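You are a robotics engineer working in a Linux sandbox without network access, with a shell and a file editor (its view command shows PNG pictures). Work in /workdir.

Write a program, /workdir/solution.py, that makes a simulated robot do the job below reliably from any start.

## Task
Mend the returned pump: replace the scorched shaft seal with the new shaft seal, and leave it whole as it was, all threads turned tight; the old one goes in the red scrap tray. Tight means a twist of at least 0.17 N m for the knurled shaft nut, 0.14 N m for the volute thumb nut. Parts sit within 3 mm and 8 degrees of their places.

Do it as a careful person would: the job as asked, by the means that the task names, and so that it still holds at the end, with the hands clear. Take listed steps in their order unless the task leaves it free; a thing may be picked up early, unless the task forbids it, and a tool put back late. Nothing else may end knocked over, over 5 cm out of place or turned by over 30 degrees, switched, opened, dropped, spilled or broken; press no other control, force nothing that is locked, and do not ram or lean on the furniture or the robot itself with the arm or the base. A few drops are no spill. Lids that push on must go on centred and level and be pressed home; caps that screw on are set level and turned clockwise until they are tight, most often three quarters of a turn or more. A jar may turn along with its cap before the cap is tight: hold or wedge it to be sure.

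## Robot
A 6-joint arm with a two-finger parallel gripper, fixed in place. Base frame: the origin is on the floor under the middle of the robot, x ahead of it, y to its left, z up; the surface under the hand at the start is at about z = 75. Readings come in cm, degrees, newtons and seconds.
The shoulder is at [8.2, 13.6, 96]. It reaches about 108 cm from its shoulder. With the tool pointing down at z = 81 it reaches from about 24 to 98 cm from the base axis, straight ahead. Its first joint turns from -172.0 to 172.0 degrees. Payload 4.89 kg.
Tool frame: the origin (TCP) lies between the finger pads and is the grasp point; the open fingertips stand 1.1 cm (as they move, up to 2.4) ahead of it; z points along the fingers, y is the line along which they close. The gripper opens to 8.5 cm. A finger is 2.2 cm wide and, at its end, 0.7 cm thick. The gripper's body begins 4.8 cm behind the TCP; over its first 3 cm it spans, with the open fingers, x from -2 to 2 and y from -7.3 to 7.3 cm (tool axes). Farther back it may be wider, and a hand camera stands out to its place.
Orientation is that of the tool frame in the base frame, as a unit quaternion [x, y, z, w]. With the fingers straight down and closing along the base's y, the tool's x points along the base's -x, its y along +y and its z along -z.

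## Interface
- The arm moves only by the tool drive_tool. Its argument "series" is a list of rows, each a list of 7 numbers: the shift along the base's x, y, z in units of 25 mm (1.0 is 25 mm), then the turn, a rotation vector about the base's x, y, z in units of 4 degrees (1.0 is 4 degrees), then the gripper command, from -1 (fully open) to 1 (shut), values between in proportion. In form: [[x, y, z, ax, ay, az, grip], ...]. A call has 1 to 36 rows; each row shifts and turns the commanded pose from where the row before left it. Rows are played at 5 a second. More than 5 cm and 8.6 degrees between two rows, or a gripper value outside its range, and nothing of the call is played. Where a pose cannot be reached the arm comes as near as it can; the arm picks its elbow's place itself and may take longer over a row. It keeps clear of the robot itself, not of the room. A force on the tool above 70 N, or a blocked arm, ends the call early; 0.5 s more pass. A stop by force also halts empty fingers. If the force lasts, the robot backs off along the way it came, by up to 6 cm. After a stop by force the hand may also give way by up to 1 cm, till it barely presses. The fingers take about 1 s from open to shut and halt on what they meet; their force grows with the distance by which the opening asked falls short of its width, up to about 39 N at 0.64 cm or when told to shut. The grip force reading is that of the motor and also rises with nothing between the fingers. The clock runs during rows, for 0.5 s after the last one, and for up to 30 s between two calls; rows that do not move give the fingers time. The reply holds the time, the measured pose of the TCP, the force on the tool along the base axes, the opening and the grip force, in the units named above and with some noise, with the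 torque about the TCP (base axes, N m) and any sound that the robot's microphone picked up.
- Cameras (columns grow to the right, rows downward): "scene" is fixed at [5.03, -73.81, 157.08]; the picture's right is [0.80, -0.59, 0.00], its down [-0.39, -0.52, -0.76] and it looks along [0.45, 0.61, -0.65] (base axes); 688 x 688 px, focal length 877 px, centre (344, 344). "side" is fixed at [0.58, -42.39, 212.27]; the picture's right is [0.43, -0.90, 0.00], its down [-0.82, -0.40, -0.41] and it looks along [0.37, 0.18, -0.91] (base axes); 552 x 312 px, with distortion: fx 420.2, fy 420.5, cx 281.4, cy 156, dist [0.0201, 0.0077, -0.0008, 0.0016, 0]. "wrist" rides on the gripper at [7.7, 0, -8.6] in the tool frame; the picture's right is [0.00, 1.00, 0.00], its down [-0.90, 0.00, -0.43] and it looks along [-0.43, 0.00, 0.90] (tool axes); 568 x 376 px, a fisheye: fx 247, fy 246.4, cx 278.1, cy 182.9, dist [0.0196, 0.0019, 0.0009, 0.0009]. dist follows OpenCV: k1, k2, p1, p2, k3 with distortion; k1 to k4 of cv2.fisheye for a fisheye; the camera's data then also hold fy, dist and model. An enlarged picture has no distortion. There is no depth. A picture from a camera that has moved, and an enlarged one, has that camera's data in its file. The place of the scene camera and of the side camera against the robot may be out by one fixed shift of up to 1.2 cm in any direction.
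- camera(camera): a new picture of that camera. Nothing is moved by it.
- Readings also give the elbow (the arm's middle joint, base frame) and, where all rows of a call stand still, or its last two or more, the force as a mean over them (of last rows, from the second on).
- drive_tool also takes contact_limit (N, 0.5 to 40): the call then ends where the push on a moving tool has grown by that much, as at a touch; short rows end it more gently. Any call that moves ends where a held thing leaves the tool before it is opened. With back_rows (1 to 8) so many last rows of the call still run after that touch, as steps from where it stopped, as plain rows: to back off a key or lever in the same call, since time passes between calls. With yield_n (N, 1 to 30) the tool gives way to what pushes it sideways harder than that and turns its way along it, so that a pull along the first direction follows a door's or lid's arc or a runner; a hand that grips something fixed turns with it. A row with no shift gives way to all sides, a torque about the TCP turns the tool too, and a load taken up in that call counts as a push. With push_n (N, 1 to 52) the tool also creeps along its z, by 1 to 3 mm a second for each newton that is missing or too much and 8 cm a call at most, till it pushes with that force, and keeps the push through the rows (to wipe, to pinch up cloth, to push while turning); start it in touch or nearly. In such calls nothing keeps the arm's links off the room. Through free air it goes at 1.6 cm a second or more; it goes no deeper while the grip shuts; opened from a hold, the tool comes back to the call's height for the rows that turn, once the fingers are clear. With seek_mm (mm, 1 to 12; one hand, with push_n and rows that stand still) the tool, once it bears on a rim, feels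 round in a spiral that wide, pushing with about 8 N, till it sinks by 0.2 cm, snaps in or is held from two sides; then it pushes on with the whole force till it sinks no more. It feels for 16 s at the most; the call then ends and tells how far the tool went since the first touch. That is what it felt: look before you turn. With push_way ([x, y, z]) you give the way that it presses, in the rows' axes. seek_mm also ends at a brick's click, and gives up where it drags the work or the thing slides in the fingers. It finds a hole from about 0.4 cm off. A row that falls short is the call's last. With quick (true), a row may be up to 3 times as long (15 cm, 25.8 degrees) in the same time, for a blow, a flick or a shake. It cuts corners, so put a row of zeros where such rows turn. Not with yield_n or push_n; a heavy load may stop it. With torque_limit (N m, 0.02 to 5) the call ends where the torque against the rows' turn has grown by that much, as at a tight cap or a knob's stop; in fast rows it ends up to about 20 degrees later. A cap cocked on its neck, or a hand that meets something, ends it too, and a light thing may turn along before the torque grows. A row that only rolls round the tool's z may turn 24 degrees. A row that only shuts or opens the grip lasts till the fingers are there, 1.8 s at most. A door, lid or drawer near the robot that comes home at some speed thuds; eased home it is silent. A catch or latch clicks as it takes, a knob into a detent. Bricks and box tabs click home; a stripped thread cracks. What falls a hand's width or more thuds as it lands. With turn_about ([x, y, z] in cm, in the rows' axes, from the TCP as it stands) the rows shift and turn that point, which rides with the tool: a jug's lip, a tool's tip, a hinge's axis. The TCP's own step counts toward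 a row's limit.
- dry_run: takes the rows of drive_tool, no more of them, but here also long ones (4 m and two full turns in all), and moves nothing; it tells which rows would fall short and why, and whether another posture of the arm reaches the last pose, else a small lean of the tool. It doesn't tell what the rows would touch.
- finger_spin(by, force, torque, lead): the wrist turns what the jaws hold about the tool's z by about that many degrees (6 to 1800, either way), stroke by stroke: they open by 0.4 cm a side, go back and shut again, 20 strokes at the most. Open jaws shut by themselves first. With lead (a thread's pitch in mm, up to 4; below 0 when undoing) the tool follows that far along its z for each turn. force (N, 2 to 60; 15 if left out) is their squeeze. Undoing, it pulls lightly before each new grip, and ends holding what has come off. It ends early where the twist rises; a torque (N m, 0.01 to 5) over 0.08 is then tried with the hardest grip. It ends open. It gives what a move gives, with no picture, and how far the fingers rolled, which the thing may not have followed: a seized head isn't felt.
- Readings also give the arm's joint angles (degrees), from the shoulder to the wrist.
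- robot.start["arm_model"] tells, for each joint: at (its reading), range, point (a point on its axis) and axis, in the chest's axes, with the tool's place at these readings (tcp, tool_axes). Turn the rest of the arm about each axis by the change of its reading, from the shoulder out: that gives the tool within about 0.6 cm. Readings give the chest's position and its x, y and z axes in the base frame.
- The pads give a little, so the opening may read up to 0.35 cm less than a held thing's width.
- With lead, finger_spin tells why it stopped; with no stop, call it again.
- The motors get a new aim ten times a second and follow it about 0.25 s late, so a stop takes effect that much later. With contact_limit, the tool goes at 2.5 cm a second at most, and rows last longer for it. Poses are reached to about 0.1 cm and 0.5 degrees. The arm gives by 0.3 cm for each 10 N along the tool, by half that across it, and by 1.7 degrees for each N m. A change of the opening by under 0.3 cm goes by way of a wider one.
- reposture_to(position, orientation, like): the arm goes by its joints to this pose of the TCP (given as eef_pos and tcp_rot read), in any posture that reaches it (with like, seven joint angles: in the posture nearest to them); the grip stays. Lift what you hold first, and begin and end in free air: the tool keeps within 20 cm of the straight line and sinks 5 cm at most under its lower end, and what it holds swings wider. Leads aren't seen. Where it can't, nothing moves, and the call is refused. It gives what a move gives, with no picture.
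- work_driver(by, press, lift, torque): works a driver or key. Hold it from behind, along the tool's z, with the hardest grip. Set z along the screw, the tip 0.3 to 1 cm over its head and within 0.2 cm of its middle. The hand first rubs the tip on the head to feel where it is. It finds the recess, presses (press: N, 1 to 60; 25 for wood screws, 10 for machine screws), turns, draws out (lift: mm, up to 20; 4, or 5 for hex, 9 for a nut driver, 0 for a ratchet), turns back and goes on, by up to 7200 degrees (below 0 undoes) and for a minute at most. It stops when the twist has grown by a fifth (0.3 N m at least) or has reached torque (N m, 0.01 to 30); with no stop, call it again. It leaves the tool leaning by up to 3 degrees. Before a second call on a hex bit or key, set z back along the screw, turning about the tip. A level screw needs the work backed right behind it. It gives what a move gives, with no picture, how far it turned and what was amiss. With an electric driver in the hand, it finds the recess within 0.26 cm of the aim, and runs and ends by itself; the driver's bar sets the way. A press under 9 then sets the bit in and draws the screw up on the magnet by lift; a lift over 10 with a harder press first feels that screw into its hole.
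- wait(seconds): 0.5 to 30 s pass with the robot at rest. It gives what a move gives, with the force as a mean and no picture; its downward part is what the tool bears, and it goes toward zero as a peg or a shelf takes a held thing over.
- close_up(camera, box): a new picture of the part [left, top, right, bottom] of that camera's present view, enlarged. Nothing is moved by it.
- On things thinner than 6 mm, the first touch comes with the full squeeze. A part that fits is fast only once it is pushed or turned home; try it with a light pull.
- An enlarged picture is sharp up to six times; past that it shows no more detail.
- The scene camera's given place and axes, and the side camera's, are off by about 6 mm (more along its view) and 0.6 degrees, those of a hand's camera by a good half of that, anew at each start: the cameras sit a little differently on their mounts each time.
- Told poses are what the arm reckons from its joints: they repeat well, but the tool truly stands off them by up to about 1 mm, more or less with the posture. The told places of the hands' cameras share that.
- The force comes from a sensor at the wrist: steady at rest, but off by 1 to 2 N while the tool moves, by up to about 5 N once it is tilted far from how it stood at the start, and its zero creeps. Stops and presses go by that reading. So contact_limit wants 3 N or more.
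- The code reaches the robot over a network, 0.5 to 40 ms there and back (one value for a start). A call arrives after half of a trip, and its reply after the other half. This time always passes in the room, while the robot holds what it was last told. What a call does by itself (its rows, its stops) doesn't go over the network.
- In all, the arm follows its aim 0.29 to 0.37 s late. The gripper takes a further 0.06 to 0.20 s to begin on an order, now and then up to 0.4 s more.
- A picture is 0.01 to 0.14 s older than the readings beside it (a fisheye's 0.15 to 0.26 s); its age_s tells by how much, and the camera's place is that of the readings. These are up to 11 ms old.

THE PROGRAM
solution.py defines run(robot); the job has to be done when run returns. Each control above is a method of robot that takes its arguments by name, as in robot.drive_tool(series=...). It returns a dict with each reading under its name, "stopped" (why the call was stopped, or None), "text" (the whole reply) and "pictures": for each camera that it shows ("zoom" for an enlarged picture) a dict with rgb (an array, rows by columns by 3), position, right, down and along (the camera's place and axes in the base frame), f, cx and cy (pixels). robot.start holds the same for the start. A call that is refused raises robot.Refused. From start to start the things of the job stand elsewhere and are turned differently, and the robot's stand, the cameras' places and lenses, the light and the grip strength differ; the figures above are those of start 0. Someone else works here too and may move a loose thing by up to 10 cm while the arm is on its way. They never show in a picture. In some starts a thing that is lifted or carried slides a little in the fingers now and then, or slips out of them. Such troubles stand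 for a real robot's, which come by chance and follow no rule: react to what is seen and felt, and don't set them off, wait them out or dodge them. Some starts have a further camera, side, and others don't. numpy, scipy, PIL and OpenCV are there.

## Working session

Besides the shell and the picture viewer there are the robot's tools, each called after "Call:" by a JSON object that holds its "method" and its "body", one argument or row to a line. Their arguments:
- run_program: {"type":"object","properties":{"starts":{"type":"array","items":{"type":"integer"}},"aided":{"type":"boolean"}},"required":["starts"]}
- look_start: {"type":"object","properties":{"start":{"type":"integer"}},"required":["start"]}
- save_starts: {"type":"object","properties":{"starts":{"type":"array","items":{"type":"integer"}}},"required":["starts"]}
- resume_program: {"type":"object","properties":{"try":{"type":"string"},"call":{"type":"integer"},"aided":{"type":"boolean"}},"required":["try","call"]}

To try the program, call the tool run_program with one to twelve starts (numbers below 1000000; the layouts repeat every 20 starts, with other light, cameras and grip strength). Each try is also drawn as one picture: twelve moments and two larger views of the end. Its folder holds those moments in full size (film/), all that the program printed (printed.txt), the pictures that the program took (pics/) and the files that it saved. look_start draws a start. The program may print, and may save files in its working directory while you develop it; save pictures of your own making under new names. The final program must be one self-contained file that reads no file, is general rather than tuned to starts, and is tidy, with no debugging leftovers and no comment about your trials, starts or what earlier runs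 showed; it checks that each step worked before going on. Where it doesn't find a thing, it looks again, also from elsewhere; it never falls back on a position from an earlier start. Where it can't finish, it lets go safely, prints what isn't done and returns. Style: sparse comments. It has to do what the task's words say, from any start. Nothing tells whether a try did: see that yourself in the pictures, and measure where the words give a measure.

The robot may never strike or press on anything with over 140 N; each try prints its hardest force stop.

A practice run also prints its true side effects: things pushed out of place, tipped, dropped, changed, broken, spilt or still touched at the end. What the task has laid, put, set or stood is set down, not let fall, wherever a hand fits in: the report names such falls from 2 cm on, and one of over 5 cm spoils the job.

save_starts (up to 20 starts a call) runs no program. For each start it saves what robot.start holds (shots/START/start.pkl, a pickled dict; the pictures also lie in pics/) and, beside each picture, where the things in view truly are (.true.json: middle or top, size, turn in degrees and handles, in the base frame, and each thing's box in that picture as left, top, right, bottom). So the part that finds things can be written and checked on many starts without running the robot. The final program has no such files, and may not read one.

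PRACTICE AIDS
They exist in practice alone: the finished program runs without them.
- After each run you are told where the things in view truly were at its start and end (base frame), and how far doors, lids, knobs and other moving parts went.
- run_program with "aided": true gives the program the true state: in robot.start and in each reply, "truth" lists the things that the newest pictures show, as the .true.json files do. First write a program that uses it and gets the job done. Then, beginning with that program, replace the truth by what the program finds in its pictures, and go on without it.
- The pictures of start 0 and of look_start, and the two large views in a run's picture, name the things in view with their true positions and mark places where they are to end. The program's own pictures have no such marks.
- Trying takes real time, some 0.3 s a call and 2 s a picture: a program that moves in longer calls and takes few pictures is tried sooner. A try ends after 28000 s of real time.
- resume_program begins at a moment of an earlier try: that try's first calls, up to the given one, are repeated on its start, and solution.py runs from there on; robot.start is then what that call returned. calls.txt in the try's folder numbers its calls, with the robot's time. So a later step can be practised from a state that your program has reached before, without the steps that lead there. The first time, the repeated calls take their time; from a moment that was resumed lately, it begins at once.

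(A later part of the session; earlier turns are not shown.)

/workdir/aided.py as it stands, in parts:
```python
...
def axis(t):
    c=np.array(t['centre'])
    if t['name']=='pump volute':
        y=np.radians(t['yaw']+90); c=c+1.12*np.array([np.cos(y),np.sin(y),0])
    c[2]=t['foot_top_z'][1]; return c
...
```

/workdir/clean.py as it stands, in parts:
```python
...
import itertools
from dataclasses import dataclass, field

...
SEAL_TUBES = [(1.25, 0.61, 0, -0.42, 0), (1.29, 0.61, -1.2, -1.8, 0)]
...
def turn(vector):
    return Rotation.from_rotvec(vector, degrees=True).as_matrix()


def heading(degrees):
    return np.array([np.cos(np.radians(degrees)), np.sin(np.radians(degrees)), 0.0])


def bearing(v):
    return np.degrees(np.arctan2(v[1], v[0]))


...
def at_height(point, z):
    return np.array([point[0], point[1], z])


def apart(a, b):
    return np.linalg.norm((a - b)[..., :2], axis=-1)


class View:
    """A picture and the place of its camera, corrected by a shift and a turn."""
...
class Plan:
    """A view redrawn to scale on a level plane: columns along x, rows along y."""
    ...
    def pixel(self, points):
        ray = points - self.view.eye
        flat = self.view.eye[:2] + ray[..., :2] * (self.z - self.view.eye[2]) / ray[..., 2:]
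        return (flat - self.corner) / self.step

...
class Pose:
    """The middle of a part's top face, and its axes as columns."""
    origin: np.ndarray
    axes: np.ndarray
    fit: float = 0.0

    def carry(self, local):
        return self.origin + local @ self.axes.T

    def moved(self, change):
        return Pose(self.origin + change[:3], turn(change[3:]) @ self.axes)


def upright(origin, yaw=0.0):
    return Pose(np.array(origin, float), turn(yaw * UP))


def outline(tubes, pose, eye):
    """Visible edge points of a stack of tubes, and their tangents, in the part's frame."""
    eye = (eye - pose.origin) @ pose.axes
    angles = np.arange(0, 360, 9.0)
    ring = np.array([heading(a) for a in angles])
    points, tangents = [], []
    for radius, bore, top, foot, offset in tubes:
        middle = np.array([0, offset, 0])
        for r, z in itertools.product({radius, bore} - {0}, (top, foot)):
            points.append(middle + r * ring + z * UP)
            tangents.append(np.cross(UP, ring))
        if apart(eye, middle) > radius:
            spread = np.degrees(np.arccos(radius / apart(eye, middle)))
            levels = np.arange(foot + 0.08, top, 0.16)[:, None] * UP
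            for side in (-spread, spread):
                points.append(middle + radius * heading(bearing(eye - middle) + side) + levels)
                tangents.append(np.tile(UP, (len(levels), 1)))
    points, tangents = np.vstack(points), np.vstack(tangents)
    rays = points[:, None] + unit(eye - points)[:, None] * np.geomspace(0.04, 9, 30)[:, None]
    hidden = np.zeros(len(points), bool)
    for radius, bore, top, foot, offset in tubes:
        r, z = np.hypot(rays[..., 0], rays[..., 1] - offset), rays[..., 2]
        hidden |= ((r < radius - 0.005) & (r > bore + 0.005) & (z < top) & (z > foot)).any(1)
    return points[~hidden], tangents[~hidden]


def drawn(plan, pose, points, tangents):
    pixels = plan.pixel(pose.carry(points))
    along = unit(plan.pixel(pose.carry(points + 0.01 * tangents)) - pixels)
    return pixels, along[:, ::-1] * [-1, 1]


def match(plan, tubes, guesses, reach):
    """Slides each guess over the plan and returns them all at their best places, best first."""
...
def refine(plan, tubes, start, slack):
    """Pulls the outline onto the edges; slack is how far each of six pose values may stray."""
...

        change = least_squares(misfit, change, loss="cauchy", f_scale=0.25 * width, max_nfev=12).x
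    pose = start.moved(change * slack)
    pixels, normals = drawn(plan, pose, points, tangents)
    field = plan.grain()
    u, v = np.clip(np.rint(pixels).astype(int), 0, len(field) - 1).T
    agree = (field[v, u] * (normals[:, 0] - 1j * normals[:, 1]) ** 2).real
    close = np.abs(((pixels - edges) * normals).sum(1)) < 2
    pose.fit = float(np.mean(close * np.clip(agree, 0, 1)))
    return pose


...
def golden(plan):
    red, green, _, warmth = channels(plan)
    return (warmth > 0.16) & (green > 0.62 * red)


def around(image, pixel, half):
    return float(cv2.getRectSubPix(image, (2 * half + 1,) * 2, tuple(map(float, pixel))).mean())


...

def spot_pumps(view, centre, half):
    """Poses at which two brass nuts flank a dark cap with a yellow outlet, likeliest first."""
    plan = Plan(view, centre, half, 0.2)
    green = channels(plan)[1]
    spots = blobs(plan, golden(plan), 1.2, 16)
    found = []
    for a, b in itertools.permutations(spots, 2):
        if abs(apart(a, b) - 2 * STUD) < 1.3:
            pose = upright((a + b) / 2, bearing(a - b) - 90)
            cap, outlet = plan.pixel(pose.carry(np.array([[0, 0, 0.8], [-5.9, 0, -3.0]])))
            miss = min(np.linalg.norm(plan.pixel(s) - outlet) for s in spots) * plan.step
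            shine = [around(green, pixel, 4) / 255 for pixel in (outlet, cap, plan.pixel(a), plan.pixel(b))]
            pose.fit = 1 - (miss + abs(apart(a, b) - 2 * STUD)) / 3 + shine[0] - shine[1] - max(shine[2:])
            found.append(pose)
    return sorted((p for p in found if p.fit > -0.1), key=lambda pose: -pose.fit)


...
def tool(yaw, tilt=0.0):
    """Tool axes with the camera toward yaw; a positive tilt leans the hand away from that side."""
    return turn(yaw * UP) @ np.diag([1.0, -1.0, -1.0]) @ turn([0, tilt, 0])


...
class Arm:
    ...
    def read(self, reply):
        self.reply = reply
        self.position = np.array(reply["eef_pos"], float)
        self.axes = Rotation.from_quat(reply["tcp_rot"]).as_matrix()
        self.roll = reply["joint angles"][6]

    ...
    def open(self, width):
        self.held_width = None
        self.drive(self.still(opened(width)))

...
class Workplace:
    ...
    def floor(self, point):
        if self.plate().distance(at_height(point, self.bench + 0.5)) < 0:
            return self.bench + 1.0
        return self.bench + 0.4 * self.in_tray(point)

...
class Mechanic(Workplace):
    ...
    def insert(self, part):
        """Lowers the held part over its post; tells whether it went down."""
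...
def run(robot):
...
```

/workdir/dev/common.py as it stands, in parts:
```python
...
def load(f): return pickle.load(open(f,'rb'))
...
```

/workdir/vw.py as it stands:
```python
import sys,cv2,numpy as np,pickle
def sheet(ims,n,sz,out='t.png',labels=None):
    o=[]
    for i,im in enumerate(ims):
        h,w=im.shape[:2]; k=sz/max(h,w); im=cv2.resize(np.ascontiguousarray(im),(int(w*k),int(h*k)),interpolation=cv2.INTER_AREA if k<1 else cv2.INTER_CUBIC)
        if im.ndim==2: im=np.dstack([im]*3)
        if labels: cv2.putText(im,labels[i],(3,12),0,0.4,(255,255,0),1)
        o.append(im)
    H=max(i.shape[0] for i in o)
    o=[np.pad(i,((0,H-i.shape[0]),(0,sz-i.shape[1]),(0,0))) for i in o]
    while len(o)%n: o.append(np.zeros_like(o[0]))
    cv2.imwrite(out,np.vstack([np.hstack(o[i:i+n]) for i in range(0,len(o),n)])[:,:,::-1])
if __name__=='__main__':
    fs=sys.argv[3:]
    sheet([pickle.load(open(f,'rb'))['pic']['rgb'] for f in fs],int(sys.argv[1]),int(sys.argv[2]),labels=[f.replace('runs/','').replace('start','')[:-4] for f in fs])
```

View /workdir/t.png

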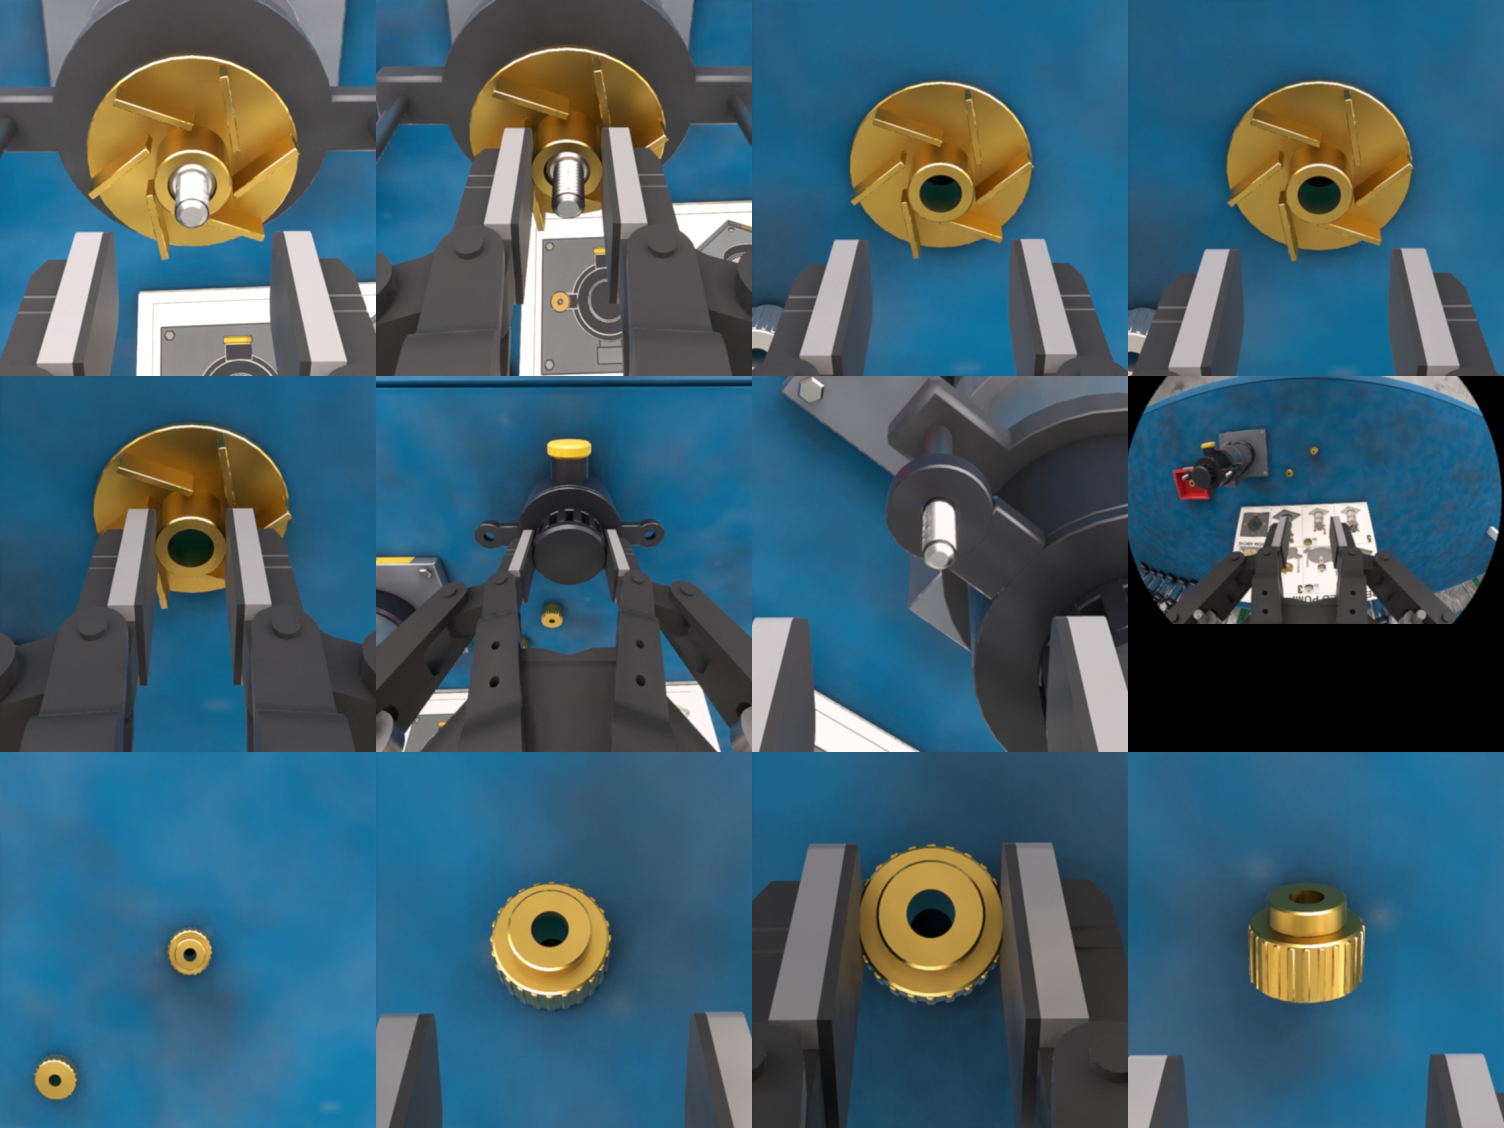

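```bash
cd /workdir && cat > mv.sh <<'E'
#!/bin/bash
awk -F'[c ]' -v a=$2 -v b=$3 '$2>=a && $2<=b' $1/moves.txt | cut -c1-170 | sed 's/the commanded pose is now.*//; s/\[\]$//; s/: the torque.*//; s/t=[0-9.]* //; s/{} //'
E
chmod +x mv.sh; ./mv.sh runs/017_start3 424 447; ./mv.sh runs/017_start3 292 300; grep -v best_pose runs/017_start3/log.txt | grep -B8 "insert \[new" | sed 's/  */ /g' | cut -c1-170
```

```text
c424 n=3 p=[20.45, -53.11, 97.49] q7=35.9 F=[-0.5, 0.0, 0.4] Tz=0.03 w=2.39 
c425 n=3 p=[20.44, -53.1, 97.48] q7=48.1 F=[-3.2, 1.3, 0.0] Tz=0.05 w=2.39 
c426 n=3 p=[20.44, -53.09, 97.48] q7=60.2 F=[-3.2, 0.9, 0.3] Tz=0.06 w=2.39 
c427 n=1 p=[20.53, -53.1, 97.46] q7=60.2 F=[0.5, -0.2, -0.3] Tz=0.03 w=3.51 
c428 n=4 p=[20.43, -53.09, 101.95] q7=60.1 F=[0.2, -0.4, 0.0] Tz=0.01 w=3.51 
c429 n=1 p=[20.43, -53.09, 101.93] q7=60.1 F=[0.5, 0.0, -0.3] Tz=0.01 w=3.51 
c430 n=17 p=[20.47, -53.09, 100.67] q7=-44.1 F=[0.3, -0.3, 0.3] Tz=0.04 w=3.51 
c431 n=6 {'contact_limit': 5} p=[20.45, -53.11, 98.07] q7=-44.1 F=[0.3, -0.2, 0.2] Tz=0.04 w=3.51 
c432 n=1 p=[20.45, -53.09, 98.06] q7=-44.0 F=[-0.1, -0.7, 0.3] Tz=0.03 w=3.51 
c433 n=2 {'contact_limit': 5} p=[20.48, -53.0, 97.52] q7=-44.0 F=[0.0, -0.6, 0.3] Tz=0.03 w=3.51 
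c434 n=1 p=[20.48, -52.99, 97.52] q7=-44.0 F=[0.2, -0.4, 0.1] Tz=0.03 w=3.51 
c435 n=1 p=[20.48, -52.99, 97.52] q7=-59.9 F=[0.0, -0.5, 0.4] Tz=0.03 w=3.51 
c436 n=1 p=[20.56, -53.12, 97.51] q7=-59.7 F=[-0.4, -0.3, 0.6] Tz=0.02 w=3.51 
c437 n=1 p=[20.58, -53.09, 97.52] q7=-59.7 F=[0.9, 2.0, 0.9] Tz=0.02 w=2.39 
c438 n=3 p=[20.57, -53.11, 97.51] q7=-47.6 F=[-0.3, -0.3, 2.8] Tz=0.07 w=2.39 
c439 n=3 p=[20.55, -53.12, 97.51] q7=-35.9 F=[0.2, -0.3, 0.0] Tz=0.21 w=2.39 
c440 n=3 p=[20.55, -53.12, 97.51] q7=-31.8 F=[-1.3, -1.2, 0.0] Tz=0.13 w=2.39 
c441 n=3 p=[20.54, -53.13, 97.51] q7=-28.0 F=[0.5, 0.6, 1.2] Tz=0.2 w=2.39 
c442 n=3 p=[20.54, -53.14, 97.5] q7=-24.1 F=[-0.5, -1.0, 0.4] Tz=0.12 w=2.39 
c443 n=3 p=[20.52, -53.15, 97.5] q7=-11.7 F=[-0.8, -0.3, 0.6] Tz=0.12 w=2.36 
c444 n=3 p=[20.49, -53.17, 97.5] q7=0.0 F=[-0.3, -1.0, 0.2] Tz=0.34 w=2.36 
c445 n=1 p=[20.5, -53.17, 97.49] q7=0.4 F=[0.2, -0.4, 0.3] Tz=0.03 w=3.51 
c446 n=4 p=[20.49, -53.15, 101.92] q7=0.4 F=[-0.4, 0.1, -0.3] Tz=0.0 w=3.51 
c447 n=1 p=[20.5, -53.15, 101.9] q7=0.4 F=[-0.2, -0.1, -0.3] Tz=0.01 w=3.51 
c292 n=1 p=[20.48, -53.01, 99.85] q7=-43.7 F=[0.3, 0.2, 0.0] Tz=0.02 w=2.56 
c294 n=1 p=[20.28, -52.92, 99.64] q7=-43.9 F=[0.0, 0.1, 0.1] Tz=0.02 w=2.56 
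c295 n=1 p=[20.32, -52.85, 99.64] q7=-44.3 F=[-0.1, 0.0, 0.3] Tz=0.02 w=2.56 
c296 n=21 {'contact_limit': 5} p=[20.36, -52.86, 98.47] q7=-44.3 F=[0.7, -0.2, -0.3] Tz=0.02 w=2.56 ['stopped in row 7: the force on the tool changed by as much a
c297 n=36 {'contact_limit': 3} p=[20.31, -52.89, 98.36] q7=-44.3 F=[0.5, -1.2, -0.4] Tz=0.02 w=2.56 ['stopped in row 4: the force on the tool changed by as much a
c298 n=3 {'push_n': 5, 'seek_mm': 3} p=[20.49, -53.03, 93.7] q7=-43.6 F=[-0.1, 0.0, 1.3] Tz=0.02 w=2.56 ['the tool went since the first touch: [0.17, -0.09, -3.53
c299 n=1 p=[20.48, -53.03, 93.7] q7=-43.6 F=[0.1, 0.0, 0.3] Tz=0.03 w=3.84 
c300 n=4 p=[20.49, -53.03, 98.12] q7=-43.6 F=[-0.2, 0.1, -0.1] Tz=0.0 w=3.84 
 [499 c281 p50] set_down [[ 16.24 -40.33 74.99] R(-150,15)] -> True 
 [499 c281 p50] choose_grip [new seal []] -> [R(135,0) 2.6] 
 [507 c284 p51] examine [new seal [ 16.24 -40.34 75.89]] -> P([ 16.29 -40.32 76.79] z=[0. 0. 1.] yaw=0.0 fit=0.69) 
 [514 c289 p52] look_in_hand [] -> None P([0.03 0. 0.89] z=[-0. -0. -1.] yaw=134.9 fit=0.63) TRUE d=[-0.03 0.01 -0.01] tilt=0
 [514 c289 p52] close_on [new seal P([ 16.29 -40.32 76.79] z=[0. 0. 1.] yaw=0.0 fit=0.69) 2.6] -> True 
 [514 c289 p52] pick [new seal] -> False 
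 [514 c289 p52] fetch [new seal] -> None 
 [521 c293 p53] look_in_hand [] -> None P([-0.28 -0.01 1.27] z=[ 0.02 0. -1. ] yaw=134.9 fit=0.58) TRUE d=[ 0.29 0.02 -0.42] tilt=0
 [537 c298 p53] insert [new seal] -> True rise -0.36
```

```bash
cd /workdir && cat dev/common.py; cat > dev/lib.py <<'E'
import sys,glob,json,re,cv2,numpy as np
sys.path.insert(0,'/workdir')
from clean import *
from vw import sheet
np.set_printoptions(precision=2, suppress=True, linewidth=200)
def corr(run):
    l=[l for l in open(f'/workdir/runs/{run}/log.txt') if 'measure_pump' in l][-1]
    return np.array([float(x) for x in re.search(r'True \[(.*?)\]',l)[1].split()])
_c={}
def tcp_at(run,p):
    if run not in _c:
        mv={}
        for l in open(f'/workdir/runs/{run}/moves.txt'):
            m=re.match(r'c(\d+) .*? p=(\[.*?\])',l); mv[int(m[1])]=np.array(eval(m[2]))
        calls=[int(l.split()[0]) for l in open(f'/workdir/runs/{run}/calls.txt') if 'camera' in l or 'close_up' in l]
        _c[run]=(mv,calls)
    mv,calls=_c[run]
    return mv[max(c for c in mv if c<calls[p-1])]
def view(run,p):
    fs=sorted(f for f in glob.glob(f'/workdir/runs/{run}/pics/*.png') if '/000_' not in f)
    d=json.load(open(fs[p-1][:-3]+'json')); d={k:(np.array(v) if isinstance(v,list) else v) for k,v in d.items()}
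    d['rgb']=cv2.imread(fs[p-1])[:,:,::-1]
    d0=json.load(open(f'/workdir/runs/{run}/pics/000_wrist.json'))
    s=open(f'/workdir/runs/{run}/log.txt').readline()
    told=np.array([d[k] for k in('right','down','along')]).T
    if s.startswith('LEVER'): lever=np.array(eval(s[6:]))
    else:
        import pickle; st=pickle.load(open(f'/workdir/shots/{int(run.split("start")[1])%20}/start.pkl','rb'))
        lever=np.array([0,-3.225,-11.084])
        if run.endswith('start3') and not run.startswith('013'): lever=(np.array(d0['position'])-st['eef_pos'])@np.array([d0[k] for k in('right','down','along')]).T
    d['position']=tcp_at(run,p)+told@lever
    return View(d,corr(run))
def overlay(plan,tubes,poses,scale=1):
    im=cv2.resize(plan.rgb,None,fx=scale,fy=scale).copy()
    for pose,col in zip(poses,[(255,0,0),(0,255,0),(255,0,255)]):
        px,_=drawn(plan,pose,*outline(tubes,pose,plan.view.eye))
        for u,v in px*scale: cv2.circle(im,(int(round(u)),int(round(v))),1,col,-1)
    return im
E
cat > /tmp/c.py <<'E'
import sys; sys.path.insert(0,'/workdir/dev')
from lib import *
ims=[]
for p in (52,53):
    v=view('017_start3',p); tcp=tcp_at('017_start3',p); ax=tool(135)
    exp=upright(tcp+ax@[0.03,0,0.87]); plan=Plan(v,exp.origin,3.6,0.02)
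    a=refine(plan,SEAL_TUBES,match(plan,SEAL_TUBES,[exp],0.8)[0],[.3,.3,0,0,0,0]); print((a.origin-tcp)@ax,a.fit)
    b=refine(plan,SEAL_TUBES,upright(tcp+ax@[-0.28,0,1.27]),[.3,.3,.3,0,0,0]); print((b.origin-tcp)@ax,b.fit)
    ims+= [overlay(plan,SEAL_TUBES,[],2)[120:-120,120:-120],overlay(plan,SEAL_TUBES,[a,b],2)[120:-120,120:-120]]
sheet(ims,4,380)
E
python3 /tmp/c.py
```

```text
import sys; sys.path.insert(0,'/workdir')
import pickle,glob,time,numpy as np,cv2
from vw import sheet
np.set_printoptions(precision=3,suppress=True,linewidth=200)
def load(f): return pickle.load(open(f,'rb'))
def overlay(V,plan,tubes,pose,k=3):
    im=cv2.resize(plan.rgb,None,fx=k,fy=k,interpolation=cv2.INTER_CUBIC)
    px,n=V.drawn(plan,pose,*V.outline(tubes,pose,plan.view.eye))
    for p in px: cv2.circle(im,tuple(np.rint((p+.5)*k-.5).astype(int).tolist()),2,(255,0,255),-1)
    return im[::-1]
NM=dict(thumb='thumb',shaft='knurled',imp='impeller',old='scorched',new='new shaft',vol='pump volute')
def truth(d,kind,near):
    ts=[t for t in d['truth'] if NM[kind] in t['name'] and 'centre' in t]
    if not ts: return None
    t=min(ts,key=lambda t:np.linalg.norm(np.array(t['centre'][:2])-near[:2]))
    c=np.array(t['centre']); yaw=t['yaw']
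    if kind=='vol':
        yaw+=90; c=c+1.12*np.array([np.cos(np.radians(yaw)),np.sin(np.radians(yaw)),0])
    c[2]=t['foot_top_z'][1]; return c,yaw,t['tilt']
[0.03 0.   0.87] 0.5937796742418463
[-0.11  0.    1.04] 0.5956733074385896
[0.04 0.   0.87] 0.5108899113151127
[-0.19  0.    1.16] 0.5534038610846691
```

View /workdir/t.png

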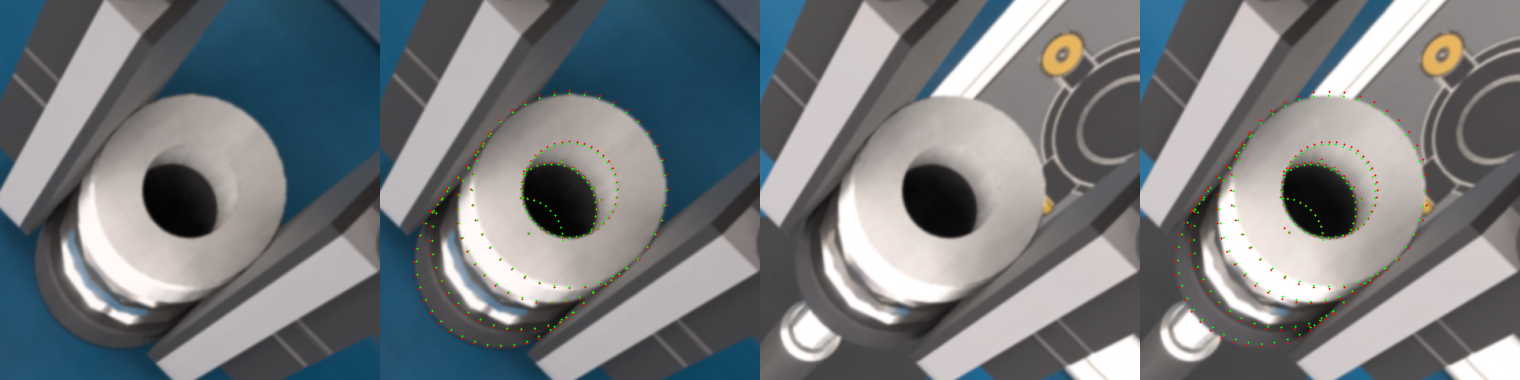

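```bash
cd /workdir && cat > /tmp/c.py <<'E'
import sys; sys.path.insert(0,'/workdir/dev')
from lib import *
from scipy.optimize import minimize
def test(run,ps,spots,mk,x0,lying=()):
    items=[]
    for p,s in zip(ps,spots):
        v=view(run,p); plan=Plan(v,np.array([*s,76.0]),3.2,0.015)
        if p in lying: g=[Pose(np.array([*s,76.06])+.85*a[:,2],a) for a in [turn(y*UP)@turn([0,90,0]) for y in range(0,360,10)]]
        else: g=[Pose(np.array([*s,75.0]),turn([180,0,0]))]
        items.append((plan,match(plan,mk(x0),g,1.0)[0]))
    def f(x): return -np.mean([refine(pl,mk(x),g,[.3,.3,0,0,0,3*(abs(g.axes[2,2])<.5)]).fit for pl,g in items])
    x=list(x0)
    for it in range(2):
        for k in range(len(x)):
            c=[(f(x[:k]+[x[k]+d]+x[k+1:]),x[k]+d) for d in np.arange(-.16,.17,.02)/(it+1)]
            x[k]=min(c)[1]
        print(np.round(x,3),-f(x))
    return [overlay(pl,mk(x),[refine(pl,mk(x),g,[.3,.3,0,0,0,3*(abs(g.axes[2,2])<.5)])],2)[150:-150,150:-150] for pl,g in items]
mk=lambda R,b:(lambda x:[(R,b,0,x[1],0),(x[0],b,x[1],-1.7,0)])
ims=test('017_start26',(39,40),[(8.75,-39.6)]*2,mk(1.12,.435),[0.85,-1.3])
import subprocess; print(subprocess.getoutput("grep 'examine' runs/013_start3/log.txt | grep 'p7[5-9]]' | cut -c1-150"))
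L=[l for l in open('runs/013_start3/log.txt') if 'examine' in l]
def sp(p):
    l=[l for l in L if f'p{p}]' in l][0]; return [float(x) for x in re.search(r'nut \[(.*?)\]',l)[1].split()[:2]]
ims+=test('013_start3',(76,77,79),[sp(76),sp(76),sp(79)],mk(1.06,.335),[0.7,-1.22],lying=(79,))
sheet(ims,5,300)
E
python3 /tmp/c.py
```

```text
[ 0.85 -1.24] 0.5706269377126195
[ 0.84 -1.25] 0.5721826885542421
        [752 c439 p76] examine [right thumb nut [ 34.98 -38.1   75.99] 1.371] -> P([ 35.12 -38.18  74.97] z=[ 0. -0. -1.] yaw=0.0 fit=0.54) 
      [762 c442 p77] examine [right thumb nut [ 35.12 -38.18  75.82]] -> P([ 35.13 -38.12  74.97] z=[ 0. -0. -1.] yaw=0.0 fit=0.48) 
      [786 c454 p79] examine [right thumb nut [ 35.14 -38.28  76.15]] -> P([ 35.92 -38.55  76.03] z=[ 1.   -0.02  0.  ] yaw=-1.4 fit=0.62) 
[ 0.7  -1.22] 0.573001125968876
[ 0.69 -1.17] 0.5852608683666803
```

View /workdir/t.png

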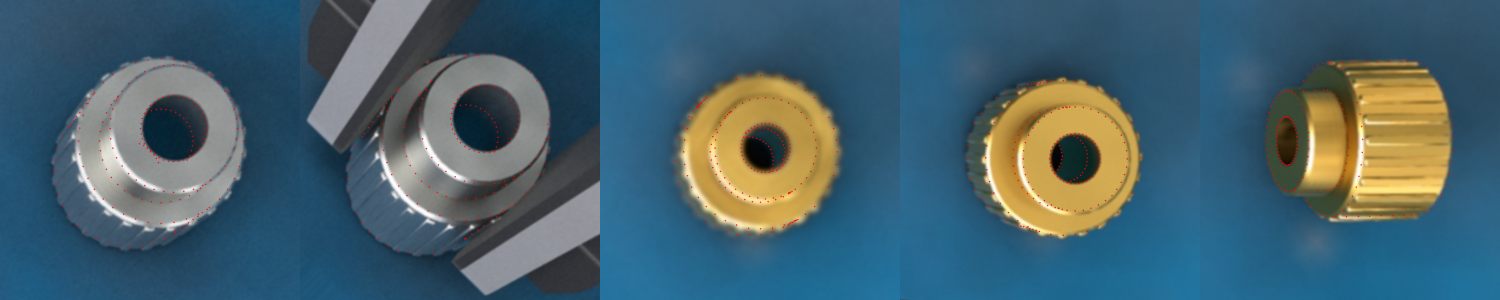

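```bash
cd /workdir && mkdir -p bak && cp p?.py bak/ && cat > p0.py <<'E'
"""Replaces the shaft seal of a pump. Lengths are in cm, angles in degrees."""
import itertools
from collections import Counter
from dataclasses import dataclass, field
from functools import cached_property, lru_cache

import cv2
import numpy as np
from scipy.optimize import least_squares
from scipy.spatial.transform import Rotation

UP = np.array([0.0, 0.0, 1.0])
BENCH = 75.0  # first guess of its height
STUD = 5.4  # from the shaft to either stud
PUMP_TOP = 22.2
STROKE = 165  # wrist roll used, either way
SWIVEL = 105  # beyond this the first joint brings the arm up to the robot's body
PLAY = 1.2  # how much wider than a part the jaws open


def fingertip(opening):
    """How far the fingertips stand ahead of the TCP."""
    return 2.42 - 0.0245 * (opening - 1.1) ** 2


@dataclass(eq=False)
class Kind:
    tubes: list  # radius, bore, top, foot, sideways offset
    bands: list  # places to grip, the usual one first: level, width, depth on the pads
    seat: float  # its top above the bench when fitted
    lift: float  # from its seat to clear of its post
    rights: float  # lean from which it drops upright by itself
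    bulk: tuple = ()  # further boxes: middle, half size, rounding
    golden: bool = False
    pitch: float = 0.0
    tight: float = 0.0

    def __post_init__(self):
        level, self.width, depth = self.bands[0]
        self.over = fingertip(self.width) - depth + level
        self.opening = self.width + PLAY
        self.height = -min(tube[3] for tube in self.tubes)
        self.size = max(tube[0] + abs(tube[4]) for tube in self.tubes)
        self.boxes = [((0, offset, (top + foot) / 2), (0, 0, (top - foot) / 2), radius)
                      for radius, _, top, foot, offset in self.tubes] + list(self.bulk)

    @cached_property
    def points(self):
        return np.vstack([(lattice(np.subtract(middle, half), np.add(middle, half), 0.9)[:, None]
                           + radius * circle(18 if radius else 1)).reshape(-1, 3)
                          for middle, half, radius in self.boxes])


SEAL = dict(tubes=[(1.25, 0.61, 0, -0.42, 0), (1.29, 0.61, -1.2, -1.8, 0)],
            bands=[(-0.9, 2.6, 0.62)], seat=17.8, lift=5.6, rights=20)
OLD_SEAL, NEW_SEAL = Kind(**SEAL, golden=True), Kind(**SEAL)
IMPELLER = Kind(tubes=[(0.92, 0.595, 0, -1.63, 0), (2.79, 0.595, -1.63, -1.8, 0)],
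                bands=[(-0.28, 1.9, 0.27), (-1.6, 5.6, 0.95)], seat=19.6, lift=3.8, rights=75,
                bulk=[((0, 0, -1.1), (0, 0, 0.5), 2.7)], golden=True)
SHAFT_NUT = Kind(tubes=[(1.12, 0.435, 0, -1.22, 0), (0.84, 0.435, -1.22, -1.7, 0)],
                 bands=[(-0.6, 2.4, 0.58)], seat=21.3, lift=2.0, rights=15, pitch=0.125, tight=0.17)
THUMB_NUT = Kind(tubes=[(1.06, 0.335, 0, -1.2, 0), (0.69, 0.335, -1.2, -1.7, 0)],
                 bands=[(-0.6, 2.2, 0.59)], seat=21.7, lift=2.3, rights=15, golden=True, pitch=0.1, tight=0.14)
VOLUTE = Kind(tubes=[(2.04, 0, 0, -2.25, 0), (3.52, 0, -2.25, -2.6, 0), (3.52, 3.22, -2.6, -6.2, 0),
                     (0.98, 0.38, -2.2, -2.7, STUD), (0.98, 0.38, -2.2, -2.7, -STUD)],
              bands=[(-1.1, 4.4, 0.55), (-0.7, 4.4, 0.9), (-4.3, 7.05, 1.0), (-5.4, 7.05, 1.0)],
              seat=PUMP_TOP, lift=6.3, rights=36,
              bulk=[((-4.6, 0, -4.3), (1.2, 1.3, 1.3), 0), ((0, 0, -2.45), (0.7, 4.5, 0.25), 0)])


class Stuck(Exception):
    pass


class Dropped(Exception):
    pass
E
python3 - <<'E'
def sub(fn, a, b):
    s=open(fn).read(); assert s.count(a)==1,(fn,a,s.count(a)); open(fn,'w').write(s.replace(a,b))
sub('p1.py','''def bearing(v):''','''def circle(count):
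    return np.array([heading(a) for a in np.arange(count) * 360 / count])


def lattice(low, high, spacing):
    """Points on the faces of a box."""
    spans = [np.linspace(a, b, int(np.ceil((b - a) / spacing)) + 1) for a, b in zip(low, high)]
    points = np.array(list(itertools.product(*spans)))
    return points[((points == low) | (points == high)).any(1)]


def lean(axes):
    """The angle of the z axis from straight up."""
    return np.degrees(np.arccos(np.clip(axes[2, 2], -1, 1)))


def bearing(v):''')
s=open('p1.py').read()
a=s.index('    angles = np.arange(0, 360, 9.0)'); b=s.index('        if apart(eye, middle) > radius:')
s=s[:a]+'''    rings = Counter((r, offset, z) for radius, bore, top, foot, offset in tubes
                    for r in (radius, bore) for z in (top, foot) if r)
    ring = circle(40)
    points = [[0, offset, z] + r * ring for (r, offset, z), count in rings.items() if count == 1]
    tangents = [np.cross(UP, ring)] * len(points)
    for radius, _, top, foot, offset in tubes:
        middle = np.array([0, offset, 0])
'''+s[b:]
s=s.replace('''    fit: float = 0.0

    def carry''','''    fit: float = 0.0  # share of the outline found in a picture
    support: float = 0.0  # grows with the length of outline found, falls with that missed

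    def carry''')
s=s.replace('''    pose.fit = float(np.mean(close * np.clip(agree, 0, 1)))
''','''    pose.fit = float(np.mean(close * np.clip(agree, 0, 1)))
    pose.support = (pose.fit - 0.25) * np.sqrt(len(points))
''')
a=s.index('def spot_pumps(')
s=s[:a]+'''def resting(kind, floor, axes):
    """The pose with these axes in which the part touches the floor, its middle over the given point."""
    return Pose(at_height(floor + kind.height / 2 * axes[:, 2], floor[2] - (kind.points @ axes[2]).min()), axes)


def tipped(yaw, tilt):
    return turn(yaw * UP) @ turn([0, tilt, 0])


def close_plan(view, kind, point, reach, coarse=1):
    step = 0.02 if kind.size < 2 else 0.03 if kind.size < 4 else 0.05
    return Plan(view, point, kind.size + reach + 1.5, coarse * step)


def settled_pose(plan, kind, floor, reach):
    """The best of the poses in which the part stands on an end or, if small, lies on its side."""
    ways = [(yaw, 0) for yaw in range(0, 180, 3)] if kind is VOLUTE else [(0, 0), (0, 180)]
    if kind.size < 2:
        ways += [(yaw, 90) for yaw in range(0, 360, 10)]
    guesses = match(plan, kind.tubes, [resting(kind, floor, tipped(*way)) for way in ways], reach)
    guesses = guesses[:3] + [guess for guess in guesses[3:] if lean(guess.axes) % 180 < 1 and kind is not VOLUTE]
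    return max((refine(plan, kind.tubes, guess, [0.3, 0.3, 0, 0, 0, 3 * (kind is VOLUTE or lean(guess.axes) % 180 > 1)])
                for guess in guesses), key=lambda pose: pose.support)


def tumbled_pose(plan, rough, kind, floor, reach):
    """The best pose at any lean: first the round core, then the turn about its axis."""
    core, free = [tube for tube in kind.tubes if not tube[4]], [0.3, 0.3, 0.1 * kind.size, 4, 4, 4]
    guesses = []
    for tilt in range(15, 181, 15):
        for yaw in np.linspace(0, 360, int(24 * np.sin(np.radians(tilt))) + 1, endpoint=False):
            pose = resting(kind, floor, tipped(yaw, tilt))
            guesses.append(pose)
    poses = [refine(rough, core, guess, free) for guess in match(rough, core, guesses, reach)[:10]]
    poses = [refine(plan, core, pose, free) for pose in sorted(poses, key=lambda p: -p.support)[:3]]
    if kind is VOLUTE:
        spun = [match(rough, kind.tubes, [Pose(pose.origin, pose.axes @ turn(a * UP)) for a in range(0, 180, 4)], 0.15)
                for pose in poses]
        poses = [refine(plan, kind.tubes, guesses[0], free) for guesses in spun]
    return max(poses, key=lambda pose: pose.support)


def outlet_behind(plan, pose):
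    """The volute's pose with x away from the yellow outlet; an unseen outlet is on the far side."""
    ends = pose.carry(np.array([[-5.6, 0, -4.3], [5.6, 0, -4.3]]))
    yellow = golden(plan).astype(np.float32)
    front, rear = (around(yellow, plan.pixel(end), 24) + 0.003 * np.linalg.norm(end - plan.view.eye) for end in ends)
    return replace(pose, axes=pose.axes @ turn(180 * UP)) if rear > front else pose


def coloured_like(plan, kind, pose):
    mask = np.zeros(plan.seen.shape, np.uint8)
    cv2.fillConvexPoly(mask, cv2.convexHull(plan.pixel(pose.carry(kind.points)).astype(np.int32)), 1)
    return mask.any() and (golden(plan)[mask > 0].mean() > 0.15) == kind.golden


'''+s[a:]
open('p1.py','w').write(s)
sub('p0.py','import dataclass, field','import dataclass, field, replace')
E
cat p0.py p1.py > clean.py; cat > /tmp/c.py <<'E'
import sys,time; sys.path.insert(0,'/workdir/dev')
from lib import *
ims=[]
for run,p,s,kind in [('017_start3',p,s,VOLUTE) for p,s in [(72,(34.8,-44.25)),(77,(34.67,-44.4)),(81,(35.27,-44.4)),(86,(35.27,-44.1)),(88,(35.27,-44.25)),(92,(34.97,-44.4)),(66,(26.11,-30.45)),(67,(26.11,-30.52))]]+[('017_start26',38,(8.7,-39.6),SHAFT_NUT),('017_start26',39,(8.7,-39.6),SHAFT_NUT),('017_start3',56,None,IMPELLER),('017_start3',55,None,IMPELLER)]:
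    if s is None: s=[float(x) for x in re.search(r'impeller \[(.*?)\]',[l for l in open(f'runs/{run}/log.txt') if 'examine' in l and f'p{p}]' in l][0])[1].split()[:2]]
    v=view(run,p); reach=1+.35*kind.size; spot=np.array([*s,75+.7*kind.height]); fl=np.array([*s,75.])
    plan=close_plan(v,kind,spot,reach); t=time.time()
    a=settled_pose(plan,kind,fl,reach); t1=time.time()
    b=tumbled_pose(plan,close_plan(v,kind,spot,reach,2.4),kind,fl,reach)
    if kind is VOLUTE: b=outlet_behind(plan,b)
    print(p,f'settled {lean(a.axes):.0f} {a.fit:.2f} {a.support:.1f} | tumbled',b.carry(np.array([-1.12*(kind is VOLUTE),0,-kind.height/2])),f'lean {lean(b.axes):.0f} dir {bearing(b.axes[:,2]):.0f}',b.axes[:,0],f'{b.fit:.2f} {b.support:.1f}  t {t1-t:.1f} {time.time()-t1:.1f}')
    ims.append(overlay(plan,kind.tubes,[b],2)[150:-150,150:-150])
sheet(ims,4,376)
E
python3 /tmp/c.py
```

```text
72 settled 0 0.16 -2.0 | tumbled [ 35.47 -44.59  78.06] lean 141 dir -166 [-0.79  0.1   0.61] 0.45 4.0  t 2.4 3.0
77 settled 0 0.21 -0.9 | tumbled [ 35.47 -44.61  77.87] lean 141 dir -167 [-0.79  0.09  0.61] 0.49 4.9  t 2.5 2.2
81 settled 0 0.21 -0.9 | tumbled [ 35.43 -44.6   77.94] lean 140 dir -167 [-0.78  0.1   0.62] 0.44 3.9  t 1.9 1.9
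86 settled 0 0.19 -1.3 | tumbled [ 35.43 -44.55  77.85] lean 140 dir -167 [-0.78  0.09  0.62] 0.52 5.4  t 1.8 2.1
88 settled 0 0.32 1.4 | tumbled [ 35.41 -44.61  77.84] lean 140 dir -168 [-0.78  0.09  0.62] 0.52 5.5  t 2.0 2.2
92 settled 0 0.18 -1.5 | tumbled [ 32.62 -46.23  80.77] lean 74 dir 120 [0.79 0.27 0.55] 0.28 0.5  t 1.9 2.1
66 settled 0 0.59 7.2 | tumbled [ 25.39 -29.8   77.92] lean 6 dir 140 [ 0.7  -0.7   0.11] 0.58 7.1  t 1.8 2.1
67 settled 0 0.57 6.6 | tumbled [ 25.33 -29.68  78.01] lean 4 dir 127 [ 0.7  -0.71  0.07] 0.55 6.4  t 1.8 1.9
38 settled 180 0.65 5.6 | tumbled [  8.82 -39.65  76.32] lean 10 dir 26 [-0.27  0.96 -0.03] 0.73 5.0  t 0.5 1.1
39 settled 180 0.61 4.9 | tumbled [  8.78 -39.62  75.95] lean 178 dir -153 [ 0.9  -0.43 -0.02] 0.68 5.9  t 0.5 1.0
56 settled 0 0.72 6.5 | tumbled [ 40.26 -33.26  75.94] lean 1 dir 130 [-0.9   0.43 -0.02] 0.73 6.7  t 0.1 1.0
55 settled 0 0.71 6.5 | tumbled [ 40.26 -33.28  76.01] lean 1 dir 132 [-0.9   0.43 -0.01] 0.74 6.8  t 0.1 1.2
```

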